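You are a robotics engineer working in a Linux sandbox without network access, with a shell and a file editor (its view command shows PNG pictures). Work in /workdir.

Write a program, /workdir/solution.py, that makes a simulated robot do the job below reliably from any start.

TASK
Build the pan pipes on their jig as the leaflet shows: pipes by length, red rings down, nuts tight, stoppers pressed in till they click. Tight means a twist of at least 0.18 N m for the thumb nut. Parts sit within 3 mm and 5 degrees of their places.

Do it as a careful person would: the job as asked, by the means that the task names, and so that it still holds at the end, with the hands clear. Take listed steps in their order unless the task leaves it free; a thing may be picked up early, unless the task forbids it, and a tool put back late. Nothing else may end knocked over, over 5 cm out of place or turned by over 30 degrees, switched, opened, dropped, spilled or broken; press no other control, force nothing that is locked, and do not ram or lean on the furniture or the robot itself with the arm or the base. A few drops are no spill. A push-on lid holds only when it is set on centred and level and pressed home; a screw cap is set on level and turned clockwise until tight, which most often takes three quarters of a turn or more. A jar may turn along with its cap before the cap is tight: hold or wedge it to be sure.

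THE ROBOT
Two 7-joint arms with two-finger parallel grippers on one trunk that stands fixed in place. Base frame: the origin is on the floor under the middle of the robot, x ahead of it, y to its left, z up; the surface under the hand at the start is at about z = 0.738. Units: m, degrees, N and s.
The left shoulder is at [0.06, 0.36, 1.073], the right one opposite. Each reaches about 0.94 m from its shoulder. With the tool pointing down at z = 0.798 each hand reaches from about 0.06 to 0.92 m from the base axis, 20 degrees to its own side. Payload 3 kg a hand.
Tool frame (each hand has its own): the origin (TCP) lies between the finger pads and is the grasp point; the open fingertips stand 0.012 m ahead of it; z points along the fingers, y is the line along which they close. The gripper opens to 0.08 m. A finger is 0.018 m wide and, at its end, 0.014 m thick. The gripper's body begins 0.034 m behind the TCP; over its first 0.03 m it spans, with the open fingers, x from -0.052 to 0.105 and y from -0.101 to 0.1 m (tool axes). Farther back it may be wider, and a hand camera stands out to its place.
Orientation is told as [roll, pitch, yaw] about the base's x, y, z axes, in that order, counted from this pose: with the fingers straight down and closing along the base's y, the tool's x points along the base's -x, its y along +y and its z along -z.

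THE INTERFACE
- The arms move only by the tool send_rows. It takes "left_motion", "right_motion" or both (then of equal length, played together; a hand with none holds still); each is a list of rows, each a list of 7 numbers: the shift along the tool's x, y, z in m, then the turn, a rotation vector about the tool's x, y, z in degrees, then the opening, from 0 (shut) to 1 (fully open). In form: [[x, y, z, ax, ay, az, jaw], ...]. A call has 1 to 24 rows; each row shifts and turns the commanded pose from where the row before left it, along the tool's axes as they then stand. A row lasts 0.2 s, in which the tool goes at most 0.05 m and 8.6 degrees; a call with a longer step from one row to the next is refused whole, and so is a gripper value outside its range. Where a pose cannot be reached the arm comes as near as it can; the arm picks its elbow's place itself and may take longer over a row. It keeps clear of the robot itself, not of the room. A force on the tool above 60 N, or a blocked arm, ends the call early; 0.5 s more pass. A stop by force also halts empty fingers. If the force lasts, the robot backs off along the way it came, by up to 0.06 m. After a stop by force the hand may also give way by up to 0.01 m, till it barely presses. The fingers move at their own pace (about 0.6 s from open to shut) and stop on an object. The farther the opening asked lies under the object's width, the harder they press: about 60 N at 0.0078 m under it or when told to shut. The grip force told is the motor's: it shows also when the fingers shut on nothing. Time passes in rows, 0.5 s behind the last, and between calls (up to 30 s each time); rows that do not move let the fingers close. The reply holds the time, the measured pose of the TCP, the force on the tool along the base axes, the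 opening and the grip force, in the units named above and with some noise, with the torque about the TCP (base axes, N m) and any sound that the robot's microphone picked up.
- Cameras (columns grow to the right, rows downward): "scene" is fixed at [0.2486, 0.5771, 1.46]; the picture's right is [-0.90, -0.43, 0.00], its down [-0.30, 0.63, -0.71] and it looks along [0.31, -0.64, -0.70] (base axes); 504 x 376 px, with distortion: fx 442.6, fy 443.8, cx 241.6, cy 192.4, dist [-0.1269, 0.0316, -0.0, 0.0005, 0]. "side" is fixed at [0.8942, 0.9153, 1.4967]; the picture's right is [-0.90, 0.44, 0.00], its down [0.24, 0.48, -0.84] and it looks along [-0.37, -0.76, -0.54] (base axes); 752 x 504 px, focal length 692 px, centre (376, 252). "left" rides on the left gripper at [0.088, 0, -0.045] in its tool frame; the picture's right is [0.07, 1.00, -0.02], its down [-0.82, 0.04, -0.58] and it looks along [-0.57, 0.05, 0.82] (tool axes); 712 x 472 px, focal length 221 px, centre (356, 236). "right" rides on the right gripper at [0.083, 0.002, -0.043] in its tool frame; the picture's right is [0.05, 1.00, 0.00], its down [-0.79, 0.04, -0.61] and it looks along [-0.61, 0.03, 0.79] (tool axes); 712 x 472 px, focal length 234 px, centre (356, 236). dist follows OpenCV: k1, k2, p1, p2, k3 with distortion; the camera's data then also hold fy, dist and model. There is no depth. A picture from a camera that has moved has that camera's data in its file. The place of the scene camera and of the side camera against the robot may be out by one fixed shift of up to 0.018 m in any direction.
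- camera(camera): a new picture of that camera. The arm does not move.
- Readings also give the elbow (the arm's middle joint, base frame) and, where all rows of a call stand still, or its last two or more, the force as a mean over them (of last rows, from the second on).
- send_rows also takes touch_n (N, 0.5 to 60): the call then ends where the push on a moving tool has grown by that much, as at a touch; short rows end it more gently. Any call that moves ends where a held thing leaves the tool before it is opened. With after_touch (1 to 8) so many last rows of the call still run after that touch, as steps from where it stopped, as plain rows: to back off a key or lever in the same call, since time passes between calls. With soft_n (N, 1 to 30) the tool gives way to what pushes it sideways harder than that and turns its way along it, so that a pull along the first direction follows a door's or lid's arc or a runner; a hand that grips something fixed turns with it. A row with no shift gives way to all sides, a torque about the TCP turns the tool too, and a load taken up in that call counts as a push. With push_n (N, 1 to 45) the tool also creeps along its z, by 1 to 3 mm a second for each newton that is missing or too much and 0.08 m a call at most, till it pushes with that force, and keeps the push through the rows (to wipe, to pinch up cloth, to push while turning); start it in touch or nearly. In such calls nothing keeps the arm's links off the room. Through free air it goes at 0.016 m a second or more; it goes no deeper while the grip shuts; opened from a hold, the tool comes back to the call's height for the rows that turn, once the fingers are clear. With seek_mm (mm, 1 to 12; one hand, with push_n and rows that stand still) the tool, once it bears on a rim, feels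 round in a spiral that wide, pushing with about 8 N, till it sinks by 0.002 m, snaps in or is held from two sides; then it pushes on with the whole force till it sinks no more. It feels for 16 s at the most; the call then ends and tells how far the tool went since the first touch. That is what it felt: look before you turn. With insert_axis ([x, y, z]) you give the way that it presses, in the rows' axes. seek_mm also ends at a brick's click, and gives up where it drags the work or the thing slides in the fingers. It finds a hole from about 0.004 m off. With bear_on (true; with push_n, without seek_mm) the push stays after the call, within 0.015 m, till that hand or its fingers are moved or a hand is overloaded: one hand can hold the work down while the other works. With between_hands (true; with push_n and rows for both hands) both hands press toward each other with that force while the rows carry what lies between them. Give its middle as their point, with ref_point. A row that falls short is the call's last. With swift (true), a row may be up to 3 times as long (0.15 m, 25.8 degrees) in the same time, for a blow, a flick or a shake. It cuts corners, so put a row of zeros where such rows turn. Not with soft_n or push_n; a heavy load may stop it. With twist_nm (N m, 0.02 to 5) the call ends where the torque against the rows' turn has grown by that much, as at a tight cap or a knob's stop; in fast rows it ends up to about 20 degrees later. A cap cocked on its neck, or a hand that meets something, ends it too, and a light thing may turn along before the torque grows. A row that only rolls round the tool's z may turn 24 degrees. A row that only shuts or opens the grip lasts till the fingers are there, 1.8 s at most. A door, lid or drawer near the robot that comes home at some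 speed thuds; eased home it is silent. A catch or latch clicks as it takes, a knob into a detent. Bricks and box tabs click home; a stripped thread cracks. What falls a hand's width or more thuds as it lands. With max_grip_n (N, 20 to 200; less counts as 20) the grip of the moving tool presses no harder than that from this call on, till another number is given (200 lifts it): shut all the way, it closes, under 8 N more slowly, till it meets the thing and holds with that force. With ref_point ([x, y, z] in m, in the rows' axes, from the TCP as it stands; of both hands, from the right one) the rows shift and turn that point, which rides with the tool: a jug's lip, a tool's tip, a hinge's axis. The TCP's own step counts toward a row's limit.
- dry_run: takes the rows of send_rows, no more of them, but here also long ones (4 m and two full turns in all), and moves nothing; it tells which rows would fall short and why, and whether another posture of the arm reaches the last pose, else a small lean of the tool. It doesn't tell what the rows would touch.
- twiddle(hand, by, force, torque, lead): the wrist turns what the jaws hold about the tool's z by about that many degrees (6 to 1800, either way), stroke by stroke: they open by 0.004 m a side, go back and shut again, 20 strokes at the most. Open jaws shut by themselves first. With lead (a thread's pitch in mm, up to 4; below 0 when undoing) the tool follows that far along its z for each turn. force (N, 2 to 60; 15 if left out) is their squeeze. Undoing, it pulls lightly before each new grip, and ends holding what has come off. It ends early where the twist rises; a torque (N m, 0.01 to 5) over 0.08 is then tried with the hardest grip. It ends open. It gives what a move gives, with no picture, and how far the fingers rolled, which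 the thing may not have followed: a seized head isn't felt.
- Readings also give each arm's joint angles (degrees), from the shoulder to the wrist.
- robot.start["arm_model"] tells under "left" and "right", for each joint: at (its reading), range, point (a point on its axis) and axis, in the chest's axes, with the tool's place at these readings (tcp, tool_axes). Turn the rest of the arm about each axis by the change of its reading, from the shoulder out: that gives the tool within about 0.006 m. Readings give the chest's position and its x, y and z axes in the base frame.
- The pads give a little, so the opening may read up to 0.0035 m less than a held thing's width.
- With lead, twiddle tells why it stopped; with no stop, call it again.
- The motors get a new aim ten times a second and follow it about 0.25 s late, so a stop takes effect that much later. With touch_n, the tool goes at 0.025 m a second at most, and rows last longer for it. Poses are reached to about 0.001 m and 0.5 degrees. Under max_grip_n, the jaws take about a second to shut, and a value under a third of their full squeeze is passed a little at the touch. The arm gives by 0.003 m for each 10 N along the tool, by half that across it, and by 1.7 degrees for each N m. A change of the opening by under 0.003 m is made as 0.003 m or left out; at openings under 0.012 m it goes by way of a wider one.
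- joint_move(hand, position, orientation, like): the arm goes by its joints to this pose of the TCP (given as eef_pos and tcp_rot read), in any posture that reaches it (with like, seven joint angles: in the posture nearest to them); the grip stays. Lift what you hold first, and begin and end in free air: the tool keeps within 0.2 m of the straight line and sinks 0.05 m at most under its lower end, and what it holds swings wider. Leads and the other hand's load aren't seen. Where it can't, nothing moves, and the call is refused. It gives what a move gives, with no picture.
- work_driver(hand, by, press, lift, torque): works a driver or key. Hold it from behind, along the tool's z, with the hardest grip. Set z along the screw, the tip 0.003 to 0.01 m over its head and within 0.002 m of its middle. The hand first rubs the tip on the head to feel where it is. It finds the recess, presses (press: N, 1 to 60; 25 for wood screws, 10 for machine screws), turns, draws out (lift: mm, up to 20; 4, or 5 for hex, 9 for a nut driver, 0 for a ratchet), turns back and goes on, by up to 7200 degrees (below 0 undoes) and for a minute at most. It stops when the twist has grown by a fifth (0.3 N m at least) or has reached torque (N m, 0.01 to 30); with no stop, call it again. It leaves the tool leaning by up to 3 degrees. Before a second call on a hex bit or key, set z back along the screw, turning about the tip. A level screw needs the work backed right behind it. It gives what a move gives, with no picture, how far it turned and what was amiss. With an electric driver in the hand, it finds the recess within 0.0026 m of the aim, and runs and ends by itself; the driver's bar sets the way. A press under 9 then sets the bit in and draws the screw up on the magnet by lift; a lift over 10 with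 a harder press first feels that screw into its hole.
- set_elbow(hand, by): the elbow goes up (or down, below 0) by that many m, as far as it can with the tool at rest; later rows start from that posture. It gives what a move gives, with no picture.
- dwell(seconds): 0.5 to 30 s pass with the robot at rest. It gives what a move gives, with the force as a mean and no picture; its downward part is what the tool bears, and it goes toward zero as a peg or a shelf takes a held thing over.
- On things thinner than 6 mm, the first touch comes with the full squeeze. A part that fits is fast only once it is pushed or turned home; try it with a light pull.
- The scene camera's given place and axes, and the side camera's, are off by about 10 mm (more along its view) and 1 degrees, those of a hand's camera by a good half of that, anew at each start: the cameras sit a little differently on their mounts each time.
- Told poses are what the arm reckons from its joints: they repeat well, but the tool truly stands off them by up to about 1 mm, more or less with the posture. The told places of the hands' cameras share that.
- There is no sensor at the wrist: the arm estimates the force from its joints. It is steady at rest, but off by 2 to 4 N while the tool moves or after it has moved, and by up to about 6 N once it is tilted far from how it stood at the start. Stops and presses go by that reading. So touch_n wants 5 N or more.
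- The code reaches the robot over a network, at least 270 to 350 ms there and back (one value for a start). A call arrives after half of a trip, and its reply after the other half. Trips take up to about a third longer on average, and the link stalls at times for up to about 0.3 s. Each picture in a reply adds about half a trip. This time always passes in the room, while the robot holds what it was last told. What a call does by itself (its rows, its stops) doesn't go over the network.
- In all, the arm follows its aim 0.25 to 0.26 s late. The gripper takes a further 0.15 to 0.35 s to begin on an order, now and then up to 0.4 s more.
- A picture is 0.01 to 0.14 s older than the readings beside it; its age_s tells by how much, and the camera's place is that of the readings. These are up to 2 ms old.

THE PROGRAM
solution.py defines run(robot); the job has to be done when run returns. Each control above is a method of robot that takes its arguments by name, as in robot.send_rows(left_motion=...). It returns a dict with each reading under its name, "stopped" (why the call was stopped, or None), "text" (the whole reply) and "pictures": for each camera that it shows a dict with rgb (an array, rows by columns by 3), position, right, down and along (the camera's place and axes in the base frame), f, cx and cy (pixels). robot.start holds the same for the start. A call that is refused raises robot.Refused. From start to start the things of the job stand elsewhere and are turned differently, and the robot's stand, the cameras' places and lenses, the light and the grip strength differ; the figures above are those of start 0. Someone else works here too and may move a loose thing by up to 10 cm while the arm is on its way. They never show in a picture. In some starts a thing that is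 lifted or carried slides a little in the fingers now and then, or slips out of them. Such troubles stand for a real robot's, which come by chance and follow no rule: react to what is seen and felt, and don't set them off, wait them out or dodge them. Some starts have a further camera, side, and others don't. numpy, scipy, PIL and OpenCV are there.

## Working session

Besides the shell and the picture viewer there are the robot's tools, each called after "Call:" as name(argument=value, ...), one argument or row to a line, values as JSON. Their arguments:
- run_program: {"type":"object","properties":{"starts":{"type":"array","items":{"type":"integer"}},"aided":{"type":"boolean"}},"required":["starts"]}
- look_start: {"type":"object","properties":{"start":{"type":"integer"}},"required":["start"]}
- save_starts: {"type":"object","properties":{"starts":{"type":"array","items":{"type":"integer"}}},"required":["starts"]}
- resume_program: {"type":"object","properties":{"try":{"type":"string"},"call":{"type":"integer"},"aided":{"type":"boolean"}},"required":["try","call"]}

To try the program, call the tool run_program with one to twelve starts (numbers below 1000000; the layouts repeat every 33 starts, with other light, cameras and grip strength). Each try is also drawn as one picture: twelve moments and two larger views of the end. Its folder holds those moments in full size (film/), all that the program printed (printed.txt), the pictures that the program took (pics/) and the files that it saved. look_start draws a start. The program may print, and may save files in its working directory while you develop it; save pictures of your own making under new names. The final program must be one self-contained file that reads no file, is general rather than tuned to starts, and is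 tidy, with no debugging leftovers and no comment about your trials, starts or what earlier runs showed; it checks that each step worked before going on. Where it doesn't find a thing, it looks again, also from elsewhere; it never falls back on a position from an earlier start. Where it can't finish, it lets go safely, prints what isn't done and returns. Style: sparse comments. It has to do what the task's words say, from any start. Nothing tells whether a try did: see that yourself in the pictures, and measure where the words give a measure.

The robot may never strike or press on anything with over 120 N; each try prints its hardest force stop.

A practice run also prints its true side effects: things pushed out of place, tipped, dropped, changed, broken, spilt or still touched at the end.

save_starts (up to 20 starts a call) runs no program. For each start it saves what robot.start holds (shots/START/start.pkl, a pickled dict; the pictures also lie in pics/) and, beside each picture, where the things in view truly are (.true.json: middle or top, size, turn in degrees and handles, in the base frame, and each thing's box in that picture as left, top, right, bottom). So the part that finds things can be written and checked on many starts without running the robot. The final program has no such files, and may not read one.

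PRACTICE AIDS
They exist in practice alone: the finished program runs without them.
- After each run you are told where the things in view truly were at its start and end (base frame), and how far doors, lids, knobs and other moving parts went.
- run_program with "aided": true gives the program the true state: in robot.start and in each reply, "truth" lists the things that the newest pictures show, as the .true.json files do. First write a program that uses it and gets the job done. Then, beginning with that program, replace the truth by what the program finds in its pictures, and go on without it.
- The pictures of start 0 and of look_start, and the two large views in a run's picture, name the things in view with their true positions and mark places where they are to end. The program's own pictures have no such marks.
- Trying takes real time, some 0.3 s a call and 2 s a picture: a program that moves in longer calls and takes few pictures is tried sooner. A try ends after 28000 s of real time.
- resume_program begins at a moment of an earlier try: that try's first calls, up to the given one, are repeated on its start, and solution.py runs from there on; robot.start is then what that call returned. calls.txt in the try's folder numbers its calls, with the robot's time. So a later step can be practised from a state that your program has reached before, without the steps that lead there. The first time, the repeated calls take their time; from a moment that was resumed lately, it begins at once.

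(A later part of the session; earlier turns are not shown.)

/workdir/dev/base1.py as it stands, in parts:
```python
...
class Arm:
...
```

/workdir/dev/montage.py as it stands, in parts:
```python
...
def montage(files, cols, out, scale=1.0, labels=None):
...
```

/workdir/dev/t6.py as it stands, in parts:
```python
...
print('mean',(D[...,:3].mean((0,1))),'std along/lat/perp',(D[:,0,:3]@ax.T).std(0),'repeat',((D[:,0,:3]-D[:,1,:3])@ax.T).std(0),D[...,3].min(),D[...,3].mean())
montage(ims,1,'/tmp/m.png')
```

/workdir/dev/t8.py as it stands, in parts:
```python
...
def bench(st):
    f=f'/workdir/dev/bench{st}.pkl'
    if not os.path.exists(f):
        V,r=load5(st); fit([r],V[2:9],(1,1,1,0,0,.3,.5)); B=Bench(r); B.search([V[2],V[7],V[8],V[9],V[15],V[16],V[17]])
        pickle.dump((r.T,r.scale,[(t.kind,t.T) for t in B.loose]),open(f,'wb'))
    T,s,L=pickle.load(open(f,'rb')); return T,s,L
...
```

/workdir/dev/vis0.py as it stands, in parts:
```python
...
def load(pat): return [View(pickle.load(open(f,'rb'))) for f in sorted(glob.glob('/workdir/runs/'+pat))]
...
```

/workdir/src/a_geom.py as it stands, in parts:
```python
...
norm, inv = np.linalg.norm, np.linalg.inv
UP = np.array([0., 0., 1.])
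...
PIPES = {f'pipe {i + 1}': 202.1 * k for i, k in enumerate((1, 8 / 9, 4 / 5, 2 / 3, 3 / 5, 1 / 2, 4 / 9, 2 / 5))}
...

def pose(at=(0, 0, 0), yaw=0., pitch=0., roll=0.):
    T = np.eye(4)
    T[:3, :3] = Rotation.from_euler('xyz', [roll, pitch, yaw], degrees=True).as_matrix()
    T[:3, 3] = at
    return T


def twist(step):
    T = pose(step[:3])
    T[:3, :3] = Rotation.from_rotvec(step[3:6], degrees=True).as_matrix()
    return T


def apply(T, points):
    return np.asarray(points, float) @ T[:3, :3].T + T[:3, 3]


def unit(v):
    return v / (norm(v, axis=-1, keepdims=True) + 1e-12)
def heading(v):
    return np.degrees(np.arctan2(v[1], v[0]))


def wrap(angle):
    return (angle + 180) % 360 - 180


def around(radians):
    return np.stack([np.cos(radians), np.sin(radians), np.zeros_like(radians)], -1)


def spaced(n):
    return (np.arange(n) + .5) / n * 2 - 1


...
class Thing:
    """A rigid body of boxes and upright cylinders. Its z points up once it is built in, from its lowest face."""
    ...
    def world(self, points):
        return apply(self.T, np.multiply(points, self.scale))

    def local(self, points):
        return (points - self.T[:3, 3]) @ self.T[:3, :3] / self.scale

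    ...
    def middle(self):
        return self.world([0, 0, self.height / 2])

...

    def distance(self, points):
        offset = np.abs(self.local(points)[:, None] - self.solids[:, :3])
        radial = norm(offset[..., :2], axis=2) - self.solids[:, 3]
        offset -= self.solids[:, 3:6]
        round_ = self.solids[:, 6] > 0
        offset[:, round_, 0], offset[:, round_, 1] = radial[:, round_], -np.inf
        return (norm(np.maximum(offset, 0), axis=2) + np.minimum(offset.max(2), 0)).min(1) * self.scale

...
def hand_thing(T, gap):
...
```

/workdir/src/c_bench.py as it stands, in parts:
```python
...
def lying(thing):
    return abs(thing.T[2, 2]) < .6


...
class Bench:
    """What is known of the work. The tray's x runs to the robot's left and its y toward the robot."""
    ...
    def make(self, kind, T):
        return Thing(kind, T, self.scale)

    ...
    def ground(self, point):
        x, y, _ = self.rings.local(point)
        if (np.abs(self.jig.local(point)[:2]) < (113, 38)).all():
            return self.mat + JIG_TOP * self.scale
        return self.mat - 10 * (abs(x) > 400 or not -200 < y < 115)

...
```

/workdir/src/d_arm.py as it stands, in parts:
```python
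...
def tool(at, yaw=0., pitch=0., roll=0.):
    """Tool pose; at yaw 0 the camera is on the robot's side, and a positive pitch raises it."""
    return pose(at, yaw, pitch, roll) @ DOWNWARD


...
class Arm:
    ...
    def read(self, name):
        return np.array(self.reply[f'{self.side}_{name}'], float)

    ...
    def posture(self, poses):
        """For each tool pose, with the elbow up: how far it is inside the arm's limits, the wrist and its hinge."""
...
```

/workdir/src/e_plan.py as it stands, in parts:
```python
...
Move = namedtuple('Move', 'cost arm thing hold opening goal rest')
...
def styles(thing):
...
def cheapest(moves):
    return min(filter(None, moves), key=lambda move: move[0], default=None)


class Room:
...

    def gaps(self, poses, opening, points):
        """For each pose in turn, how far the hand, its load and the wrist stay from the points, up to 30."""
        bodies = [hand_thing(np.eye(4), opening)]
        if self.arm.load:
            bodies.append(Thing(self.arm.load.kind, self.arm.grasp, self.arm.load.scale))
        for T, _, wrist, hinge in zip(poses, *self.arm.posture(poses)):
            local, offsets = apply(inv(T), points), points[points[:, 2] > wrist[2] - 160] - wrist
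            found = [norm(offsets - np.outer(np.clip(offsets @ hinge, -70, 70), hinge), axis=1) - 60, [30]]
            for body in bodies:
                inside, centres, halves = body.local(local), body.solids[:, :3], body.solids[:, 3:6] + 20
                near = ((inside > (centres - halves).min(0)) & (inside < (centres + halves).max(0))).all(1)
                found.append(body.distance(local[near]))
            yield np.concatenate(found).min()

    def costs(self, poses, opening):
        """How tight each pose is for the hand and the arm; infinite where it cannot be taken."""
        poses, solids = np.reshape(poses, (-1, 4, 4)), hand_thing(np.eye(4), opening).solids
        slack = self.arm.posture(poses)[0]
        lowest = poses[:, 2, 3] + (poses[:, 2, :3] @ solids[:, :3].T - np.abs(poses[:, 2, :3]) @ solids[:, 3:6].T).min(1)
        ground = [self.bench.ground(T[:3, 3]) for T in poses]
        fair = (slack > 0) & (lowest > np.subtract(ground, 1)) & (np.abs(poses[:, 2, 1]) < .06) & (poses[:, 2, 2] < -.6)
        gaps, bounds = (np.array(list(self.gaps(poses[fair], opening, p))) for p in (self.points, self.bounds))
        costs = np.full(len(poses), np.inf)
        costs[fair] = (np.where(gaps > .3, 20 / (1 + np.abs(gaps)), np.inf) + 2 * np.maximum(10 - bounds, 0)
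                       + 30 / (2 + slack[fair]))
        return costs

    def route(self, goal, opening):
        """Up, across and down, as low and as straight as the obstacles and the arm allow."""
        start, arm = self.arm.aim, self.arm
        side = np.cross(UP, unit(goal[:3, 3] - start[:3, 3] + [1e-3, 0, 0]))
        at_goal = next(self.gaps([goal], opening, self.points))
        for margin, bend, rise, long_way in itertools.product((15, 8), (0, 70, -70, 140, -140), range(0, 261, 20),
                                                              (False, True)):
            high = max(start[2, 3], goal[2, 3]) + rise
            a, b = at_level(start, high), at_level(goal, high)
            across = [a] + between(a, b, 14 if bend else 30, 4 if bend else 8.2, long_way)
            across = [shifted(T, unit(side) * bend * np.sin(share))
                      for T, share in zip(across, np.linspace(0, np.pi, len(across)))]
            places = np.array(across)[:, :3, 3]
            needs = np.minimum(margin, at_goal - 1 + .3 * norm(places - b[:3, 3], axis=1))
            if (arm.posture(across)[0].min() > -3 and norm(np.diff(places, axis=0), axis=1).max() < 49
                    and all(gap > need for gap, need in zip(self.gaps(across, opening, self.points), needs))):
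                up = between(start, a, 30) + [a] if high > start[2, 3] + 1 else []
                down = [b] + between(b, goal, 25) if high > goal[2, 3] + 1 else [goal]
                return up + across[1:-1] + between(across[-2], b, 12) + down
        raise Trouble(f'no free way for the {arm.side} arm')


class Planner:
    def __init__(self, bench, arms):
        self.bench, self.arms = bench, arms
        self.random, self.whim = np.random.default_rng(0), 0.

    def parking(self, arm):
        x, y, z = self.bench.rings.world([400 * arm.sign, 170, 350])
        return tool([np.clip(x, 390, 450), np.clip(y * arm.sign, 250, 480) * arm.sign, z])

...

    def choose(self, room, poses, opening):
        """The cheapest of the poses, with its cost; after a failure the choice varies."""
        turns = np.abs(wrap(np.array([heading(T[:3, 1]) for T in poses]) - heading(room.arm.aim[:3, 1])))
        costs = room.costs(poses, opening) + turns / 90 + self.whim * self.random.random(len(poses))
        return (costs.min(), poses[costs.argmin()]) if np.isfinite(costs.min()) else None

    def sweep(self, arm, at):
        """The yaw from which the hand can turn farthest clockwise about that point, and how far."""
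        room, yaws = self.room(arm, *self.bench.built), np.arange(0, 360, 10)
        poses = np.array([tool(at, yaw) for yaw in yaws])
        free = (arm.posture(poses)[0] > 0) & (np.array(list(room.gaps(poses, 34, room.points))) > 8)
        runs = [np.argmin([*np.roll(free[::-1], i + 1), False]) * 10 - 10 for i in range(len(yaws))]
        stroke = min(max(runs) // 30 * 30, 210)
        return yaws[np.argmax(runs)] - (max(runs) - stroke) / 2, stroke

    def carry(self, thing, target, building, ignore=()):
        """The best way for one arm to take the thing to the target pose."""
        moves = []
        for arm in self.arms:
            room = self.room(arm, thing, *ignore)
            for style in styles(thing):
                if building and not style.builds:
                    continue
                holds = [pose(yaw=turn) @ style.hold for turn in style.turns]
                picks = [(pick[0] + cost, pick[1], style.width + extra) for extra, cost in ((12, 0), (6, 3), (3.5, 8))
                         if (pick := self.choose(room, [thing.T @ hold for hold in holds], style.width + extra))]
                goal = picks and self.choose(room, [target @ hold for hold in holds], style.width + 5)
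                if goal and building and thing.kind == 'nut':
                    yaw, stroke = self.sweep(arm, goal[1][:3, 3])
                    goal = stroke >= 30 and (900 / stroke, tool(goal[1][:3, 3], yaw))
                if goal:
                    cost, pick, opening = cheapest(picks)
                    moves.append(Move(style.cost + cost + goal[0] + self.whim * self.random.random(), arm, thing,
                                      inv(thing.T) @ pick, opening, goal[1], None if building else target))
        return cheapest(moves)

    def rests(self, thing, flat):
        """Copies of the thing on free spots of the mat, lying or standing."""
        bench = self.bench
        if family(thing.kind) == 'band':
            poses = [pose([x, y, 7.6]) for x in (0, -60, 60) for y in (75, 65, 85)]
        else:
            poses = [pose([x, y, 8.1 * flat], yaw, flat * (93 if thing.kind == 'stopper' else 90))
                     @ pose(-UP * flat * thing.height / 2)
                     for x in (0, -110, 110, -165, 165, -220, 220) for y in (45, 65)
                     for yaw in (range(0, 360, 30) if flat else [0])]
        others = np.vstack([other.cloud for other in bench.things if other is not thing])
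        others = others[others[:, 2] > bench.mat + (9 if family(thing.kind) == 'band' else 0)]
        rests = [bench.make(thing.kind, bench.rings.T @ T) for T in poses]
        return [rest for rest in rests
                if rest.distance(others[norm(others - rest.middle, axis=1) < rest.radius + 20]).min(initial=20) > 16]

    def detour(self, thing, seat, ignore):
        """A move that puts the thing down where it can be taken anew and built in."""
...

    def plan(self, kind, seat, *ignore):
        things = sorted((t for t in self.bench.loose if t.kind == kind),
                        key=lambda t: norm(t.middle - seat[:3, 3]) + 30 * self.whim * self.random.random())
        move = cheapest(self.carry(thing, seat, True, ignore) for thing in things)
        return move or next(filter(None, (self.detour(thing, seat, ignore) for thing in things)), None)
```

View /workdir/start0/pics/000_side.png

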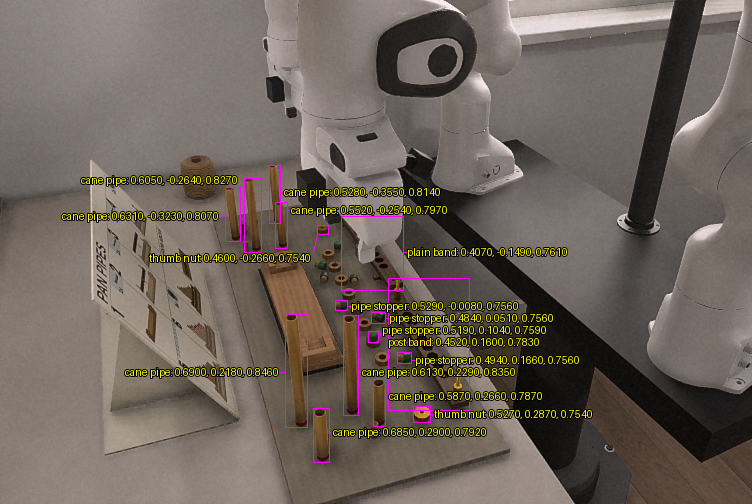

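```bash
cd /workdir; ls; ls runs runs/005_start1 shots; cat dev/t2.py dev/t3.py dev/montage.py dev/truth.py
```

```text
dev
pics
runs
shots
solution.py
src
start0
runs:
002_start0
004_start0
005_start1
005_start14
005_start17
005_start18
005_start3
005_start33
005_start36
005_start4
005_start43
005_start67
005_start7
005_start8
006_start0
007_start0
008_start0

runs/005_start1:
calls.txt
film
film.png
log.txt
p000_left_over.pkl
p001_right_over.pkl
p002_right_cal.pkl
p003_right_cal.pkl
p004_right_cal.pkl
p005_right_cal.pkl
p006_right_cal.pkl
p007_right_pipes.pkl
p008_right_pipes.pkl
p009_right_pipes.pkl
p010_left_cal.pkl
p011_left_cal.pkl
p012_left_cal.pkl
p013_left_cal.pkl
p014_left_cal.pkl
p015_left_pipes.pkl
p016_left_pipes.pkl
p017_left_pipes.pkl
pics
printed.txt
solution.py

shots:
0
1
10
11
13
14
15
16
17
18
19
2
3
33
34
35
36
37
4
40
43
5
6
66
67
7
8
9
from lib import *
for st in STARTS:
    V0,r0=load5(st)
    cams={h:Camera() for h in('left','right')}; V=loadv(f'005_start{st}/p*.pkl',cams)
    for h in cams:
        t=time.time()
        ov=[v for v in V if v.side==h and 'over' in v.name][0]
        rows=find_rows(*ov.discs(pose([580,0,755]),(330,480),(6.2,0,-1),(12.5,1,1)),RINGS_X,3)
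        rings=Thing('rings',rows[0]@pose([0,0,-10]))
        e0=r0.local(rings.T[:3,3])
        g=rings.world([(x,y,0) for x in range(-200,201,10) for y in range(-50,51,10)])
        cams[h].gain=128/np.median(sample(ov.rgb,ov.project(g[ov.shows(g)])),0)
        S=[]
        W=[v for v in V if v.side==h and 'over' not in v.name]
        for i in (0,1,3,2,4,5,6):
            s=sight_rings(W[i],rings,7)
            if s: S.append(s); rms=calibrate(S,rings)
        m0=[v for v in V0 if v.side==h][0].camera.mount
        pts=np.array([[0,40,85],[0,-50,220.]])
        print(st,h,len(rows),e0.round(0),len(S),'rms %.2f'%rms,'dmount',(apply(cams[h].mount,pts)-apply(m0,pts)).ravel().round(1),'ring',r0.local(rings.T[:3,3]).round(1),'%.3f %.3f'%(rings.scale,r0.scale),'%.1fs'%(time.time()-t))
from lib import *
from truth import things as TT
cv2.setNumThreads(1)
NM={'cane pipe':'pipe','thumb nut':'nut','pipe stopper':'stopper','post band':'band','plain band':'band'}
for st in STARTS[int(sys.argv[1]):int(sys.argv[2])]:
    V,r=load5(st); W=[v for v in V if 'cal' in v.name]; fit([r],W[:2]+W[5:7],(1,1,1,0,0,.3,.5))
    B=Bench(r); B.log=[]; js=fit([B.jig],W[:3],(3,3,0,0,0,1))
    U=[V[2],V[7],V[8],V[9],V[15],V[16],V[17]]
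    t=time.time(); B.search(U); print(st,'missing',B.missing,'%.0fs'%(time.time()-t))
    for nm in ('band','pipe','stopper','nut'):
        L=[l for l in B.log if family(l[0].kind)==nm]
        def same(a,b): return a.kind==b.kind and norm(a.middle-b.middle)<4 and a.T[:3,2]@b.T[:3,2]>.9
        acc=[l for l in L if l[0] in B.loose]
        marg=min([(max(l[2])-max([e for e,t in zip(l[2],l[3]) if not same(t,l[0])] or [0])) for l in acc] or [0])
        rej=sorted(round(float(l[1]),2) for l in L if l not in acc)[-3:]
        err=[min(norm((l.world([0,0,l.height/2])-np.array(x['centre'])*1000)) for l in B.loose if family(l.kind)==nm) for x in TT(st) if NM.get(x['name'])==nm and acc]
        print('  ',nm,'min %.2f'%min([l[1] for l in acc] or [0]),'marg',marg,'rej',rej,'err %.1f'%max(err or [0]),end=';')
    print()
    cv2.imwrite(f'/tmp/s{st}.png',draw(V[2],[t for t in B.loose if t.kind=='stopper'],B.things,k=1.6,m=12))
import sys, cv2, numpy as np
def montage(files, cols, out, scale=1.0, labels=None):
    ims=[cv2.imread(f) if isinstance(f,str) else f for f in files]
    ims=[cv2.resize(i,None,fx=scale,fy=scale,interpolation=cv2.INTER_AREA if scale<1 else cv2.INTER_CUBIC) for i in ims]
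    h=max(i.shape[0] for i in ims); w=max(i.shape[1] for i in ims)
    rows=(len(ims)+cols-1)//cols
    M=np.zeros((rows*h,cols*w,3),np.uint8)
    for k,i in enumerate(ims):
        r,c=divmod(k,cols)
        M[r*h:r*h+i.shape[0],c*w:c*w+i.shape[1]]=i
        t=labels[k] if labels else (files[k][-28:] if isinstance(files[k],str) else str(k))
        cv2.putText(M,t,(c*w+3,r*h+14),0,0.45,(0,255,255),1)
    cv2.imwrite(out,M)
if __name__=='__main__':
    montage(sys.argv[4:],int(sys.argv[2]),sys.argv[1],float(sys.argv[3]))
import json,glob
def things(s):
    th={}
    for f in glob.glob(f'/workdir/shots/{s}/pics/*.true.json'):
        for t in json.load(open(f))['things']:
            th[(t['name'],tuple(t.get('centre',t.get('top',[]))))]=t
    return list(th.values())
```

```bash
cd /workdir/dev && export OMP_NUM_THREADS=1 && cat > t9.py <<'E'
from t8 import *
import cProfile,pstats
T,s,L=bench(4); B=Bench(Thing('rings',T,s)); B.loose=[B.make(k,t) for k,t in L if k=='stopper']; A=[Arm(R,'right'),Arm(R,'left')]; P=Planner(B,A)
for a in A: a.aim=P.parking(a)
th=[t for t in B.loose if lying(t)][0]
pr=cProfile.Profile(); pr.enable(); P.detour(th,B.jig.T@pose([0,0,150]),[]); pr.disable(); pstats.Stats(pr).sort_stats('cumtime').print_stats(14)
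E
timeout 200 python3 t9.py | tail -22
```

```text
         13910051 function calls in 11.912 seconds

   Ordered by: cumulative time
   List reduced from 159 to 14 due to restriction <14>

   ncalls  tottime  percall  cumtime  percall filename:lineno(function)
        1    0.002    0.002   11.917   11.917 <string>:911(detour)
      132    0.098    0.001   11.885    0.090 <string>:874(carry)
     2172    0.068    0.000   11.073    0.005 <string>:859(choose)
     2172    0.132    0.000   10.907    0.005 <string>:812(costs)
     6516    0.032    0.000    7.558    0.001 <string>:819(<genexpr>)
    10682    0.431    0.000    7.524    0.001 <string>:798(gaps)
     6516    1.015    0.000    6.519    0.001 <string>:666(posture)
     6516    0.066    0.000    1.444    0.000 <string>:195(hand_thing)
   531347    1.385    0.000    1.385    0.000 {method 'reduce' of 'numpy.ufunc' objects}
    65160    0.261    0.000    1.111    0.000 <string>:25(box)
```

```bash
cd /workdir/src && python3 - <<'E'
e=open('e_plan.py').read()
old=e[e.index('    def gaps(self, poses'):e.index('    def route(self')]
new='''    def gaps(self, poses, opening, points):
        """For each pose in turn, how far the hand, its load and the wrist stay from the points, up to 20."""
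        bodies = [hand_thing(np.eye(4), opening)]
        if self.arm.load:
            bodies.append(Thing(self.arm.load.kind, self.arm.grasp, self.arm.load.scale))
        for T, _, wrist, hinge in zip(poses, *self.arm.posture(poses)):
            offsets = points[points[:, 2] > wrist[2] - 150] - wrist
            found = [norm(offsets - np.outer(np.clip(offsets @ hinge, -70, 70), hinge), axis=1) - 60, [20]]
            for body in bodies:
                low, high = body.extents(T)
                near = points[((points > low.min(0) - 20) & (points < high.max(0) + 20)).all(1)]
                near = near[((near[:, None] > low - 20) & (near[:, None] < high + 20)).all(2).any(1)]
                found.append(body.distance(apply(inv(T), near)))
            yield np.concatenate(found).min()

    def costs(self, poses, opening):
        """How tight each pose is for the hand and the arm; infinite where it cannot be taken."""
        hand, slack = hand_thing(np.eye(4), opening), self.arm.posture(poses)[0]
        fair = (slack > 0) & [hand.extents(T)[0][:, 2].min() > self.bench.ground(T[:3, 3]) - 1 for T in poses]
        costs = np.full(len(poses), np.inf)
        if fair.any():
            gaps, bounds = (np.array(list(self.gaps(poses[fair], opening, p))) for p in (self.points, self.bounds))
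            costs[fair] = (np.where(gaps > .3, 20 / (1 + np.abs(gaps)), np.inf) + 2 * np.maximum(10 - bounds, 0)
                           + 30 / (2 + slack[fair]))
        return costs

'''
e=e.replace(old,new)
old=e[e.index('    def choose(self'):e.index('    def sweep(self')]
new='''    def choose(self, room, poses, opening):
        """The cheapest of the poses that close level and point down, with its cost; after a failure the choice varies."""
        poses = poses[(np.abs(poses[:, 2, 1]) < .06) & (poses[:, 2, 2] < -.6)]
        if not len(poses):
            return None
        turns = np.abs(wrap(heading(poses[:, :2, 1].T) - heading(room.arm.aim[:3, 1])))
        costs = room.costs(poses, opening) + turns / 90 + self.whim * self.random.random(len(poses))
        return (costs.min(), poses[costs.argmin()]) if np.isfinite(costs.min()) else None

'''
e=e.replace(old,new)
old=e[e.index('    def carry(self'):e.index('    def rests(self')]
new='''    def release(self, room, poses, opening, screwing):
        key = room.arm, poses.tobytes()
        if key not in self.releases:
            best = self.choose(room, poses, opening)
            if best and screwing:
                yaw, stroke = self.sweep(room.arm, best[1][:3, 3])
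                best = stroke >= 30 and (900 / stroke, tool(best[1][:3, 3], yaw))
            self.releases[key] = best
        return self.releases[key]

    def carry(self, thing, target, building, ignore=()):
        """The best way for one arm to take the thing to the target pose."""
        moves = []
        for arm in self.arms:
            room = self.room(arm, thing, *ignore)
            for style in styles(thing):
                holds = np.array([pose(yaw=turn) for turn in style.turns]) @ style.hold
                goal = (style.builds or not building) and self.release(room, target @ holds, style.width + 5,
                                                                       building and thing.kind == 'nut')
                pick = goal and cheapest((best[0] + cost, best[1], style.width + extra)
                                         for extra, cost in ((12, 0), (6, 3), (3.5, 8))
                                         if (best := self.choose(room, thing.T @ holds, style.width + extra)))
                if pick:
                    moves.append(Move(style.cost + pick[0] + goal[0] + self.whim * self.random.random(), arm, thing,
                                      inv(thing.T) @ pick[1], pick[2], goal[1], None if building else target))
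        return cheapest(moves)

'''
e=e.replace(old,new)
e=e.replace("self.random, self.whim = np.random.default_rng(0), 0.","self.random, self.whim, self.releases = np.random.default_rng(0), 0., {}")
e=e.replace('''    def plan(self, kind, seat, *ignore):
''','''    def plan(self, kind, seat, *ignore):
        self.releases.clear()
''')
open('e_plan.py','w').write(e)
a=open('a_geom.py').read()
a=a.replace('''    def distance(self, points):
''','''    def extents(self, carrier):
        """The lower and upper corners of boxes round the solids, with the thing riding on the carrier pose."""
        T = carrier @ self.T
        centres, halves = apply(T, self.solids[:, :3] * self.scale), self.solids[:, 3:6] @ np.abs(T[:3, :3].T) * self.scale
        return centres - halves, centres + halves

    def distance(self, points):
''')
open('a_geom.py','w').write(a)
E
cd ../dev; export OMP_NUM_THREADS=1; (timeout 500 python3 t8.py 1 3 7 > /tmp/o1 2>&1 & timeout 500 python3 t8.py 4 8 14 > /tmp/o2 2>&1; wait); cat /tmp/o1 /tmp/o2
```

```text
1 [626.  11.] | R95/0 c15, L-85/0 c15, R170/0 c9, L85/0 c14 
    R50/-18 c3, R95/-18 c4, L-85/0 c5, L-115/0 c8, L-115/0 c4, R95/-18 c3, R95/0 c4, L-115/0 c17 
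    L-100/-48 c9, R95/-48 c24, R20/0 c21>R95/-48 c9 5s, R-85/0 c51>R95/-48 c11 33s, R5/0 c10>R95/-43 c10 33s, R-85/0 c24>R80/-43 c13 33s, R5/0 c19>R95/-43 c12 35s, NONE 31s
3 [511. -90.] | R83/0 c19, L-97/0 c13, R165/0 c8 NOROUTE, NONE 
    R158/0 c-1, L-97/0 c4, L-97/0 c3, R83/-18 c8, R83/-18 c4, R83/-18 c3, R83/0 c5, R83/0 c6 
    L-97/0 c6, R83/-48 c9, R83/0 c55>R83/-48 c10 35s, L173/0 c20>R83/-48 c9 5s, L-97/0 c51>R83/-43 c9 39s, L-97/0 c49>R98/-43 c10 41s, L-97/0 c26>R98/-48 c9 41s, NONE 36s
7 [488.  -6.] | R90/0 c16, L-90/0 c14, L-55/0 c13 NOROUTE, R-170/0 c12 
    L-60/0 c-1, R90/-18 c4, L-90/0 c4, R90/-18 c6, L-60/0 c4, R90/-18 c4, L-60/0 c4, R90/0 c6 
    R90/0 c10, R90/0 c12, R90/0 c14, L180/0 c26>R90/-43 c12 8s, L180/0 c54>R90/-43 c12 6s, L135/0 c24>R105/-43 c12 6s, L-0/0 c9>R105/-48 c9 6s, R-150/0 c21>R90/-43 c15 9s
4 [608.  55.] | R104/0 c18, L-76/0 c13, R80/0 c10, L85/0 c16 
    R59/-18 c2, L-61/0 c5, R104/-18 c5, R104/-18 c6, L-46/0 c3, L-46/0 c6, L-46/0 c4, R104/0 c4 
    L-46/0 c12, L-76/0 c13, L-76/0 c61>R104/-48 c11 6s, R104/0 c19>R104/-43 c13 5s, L-16/0 c14>R104/-43 c12 5s, R74/0 c26>R89/-43 c12 5s, R104/0 c23>R104/-43 c11 5s, R-166/0 c16>R104/-48 c11 5s
8 [ 500. -123.] | R85/0 c17, L-95/0 c14, R160/0 c8, NONE 
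    L-95/0 c-2, R100/0 c6, L-95/0 c3, R85/-18 c5, R85/-18 c4, R85/0 c4, R85/-18 c4 NOROUTE, R85/0 c6 
    R85/0 c10, L-95/0 c12, L-95/0 c13, L-65/0 c18, R85/-43 c14, L175/0 c18>R100/-43 c13 5s, R85/0 c22>R85/-43 c11 6s, L-95/0 c67>R85/-48 c9 5s
14 [591. -26.] | R85/0 c15, L-95/0 c14, R165/0 c11, NONE 
    L-95/0 c-1, L-95/0 c4, L-95/0 c3, R85/-18 c7, R85/-18 c3, R85/0 c4, L-65/0 c5, R85/0 c5 
    L-65/0 c10, R85/-48 c11, R85/0 c13, R85/0 c14, R85/0 c15, R100/-43 c16, L-5/0 c25>R100/-48 c9 6s, R85/0 c22>R85/-43 c10 6s
```

```bash
cd /workdir/src && python3 - <<'E'
a=open('a_geom.py').read()
old=a[a.index('def pose(at'):a.index('def apply(')]
new='''def twist(step):
    T = np.eye(4)
    T[:3, :3], T[:3, 3] = cv2.Rodrigues(np.radians(step[3:6]))[0], step[:3]
    return T


def pose(at=(0, 0, 0), yaw=0., pitch=0., roll=0.):
    return twist([*at, 0, 0, yaw]) @ twist([0, 0, 0, 0, pitch, 0]) @ twist([0, 0, 0, roll, 0, 0])


'''
a=a.replace(old,new); open('a_geom.py','w').write(a)
E
cd ../dev; cat > plot.py <<'E'
from t8 import *
def top(B,extra=(),k=1.3):
    im=np.full((int(420*k),int(900*k),3),235,np.uint8)
    def px(p):
        q=B.rings.local(p); return np.c_[(450-q[:,0])*k,(q[:,1]+240)*k].round().astype(int)
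    for t in sorted(B.things,key=lambda t:t.middle[2])+list(extra):
        for *v,rnd,col,_ in t.solids:
            c,h=np.reshape(v,(2,3))
            P=np.vstack([c+around(spaced(16)*np.pi)*h[0]+UP*h[2]*s for s in(1,-1)]) if rnd else c+np.array(list(itertools.product((1,-1),repeat=3)))*h
            H=cv2.convexHull(px(t.world(P)))
            if t.kind!='hand': cv2.fillConvexPoly(im,H,[(110,170,215),(70,160,50),(40,40,220),(90,110,140)][int(col)] if t.kind not in('rings','pegs') else (190,190,190))
            cv2.polylines(im,[H],True,(0,0,0) if t.kind!='hand' else (255,0,0),1)
        if t.kind in PIPES: cv2.putText(im,t.kind[-1],tuple(int(x) for x in px(t.middle[None])[0]+[-5,5]),0,.5,(0,0,0),1)
    return im
if __name__=='__main__':
    ims=[]
    for st in map(int,sys.argv[1:]):
        T,s,L=bench(st); B=Bench(Thing('rings',T,s)); B.loose=[B.make(k,t) for k,t in L]; ims.append(top(B,k=1))
    montage(ims,2,'/tmp/m.png',labels=sys.argv[1:])
E
export OMP_NUM_THREADS=1; python3 plot.py 1 3 4 7 8 14 17 18 33 43
```

```text
(no output)
```

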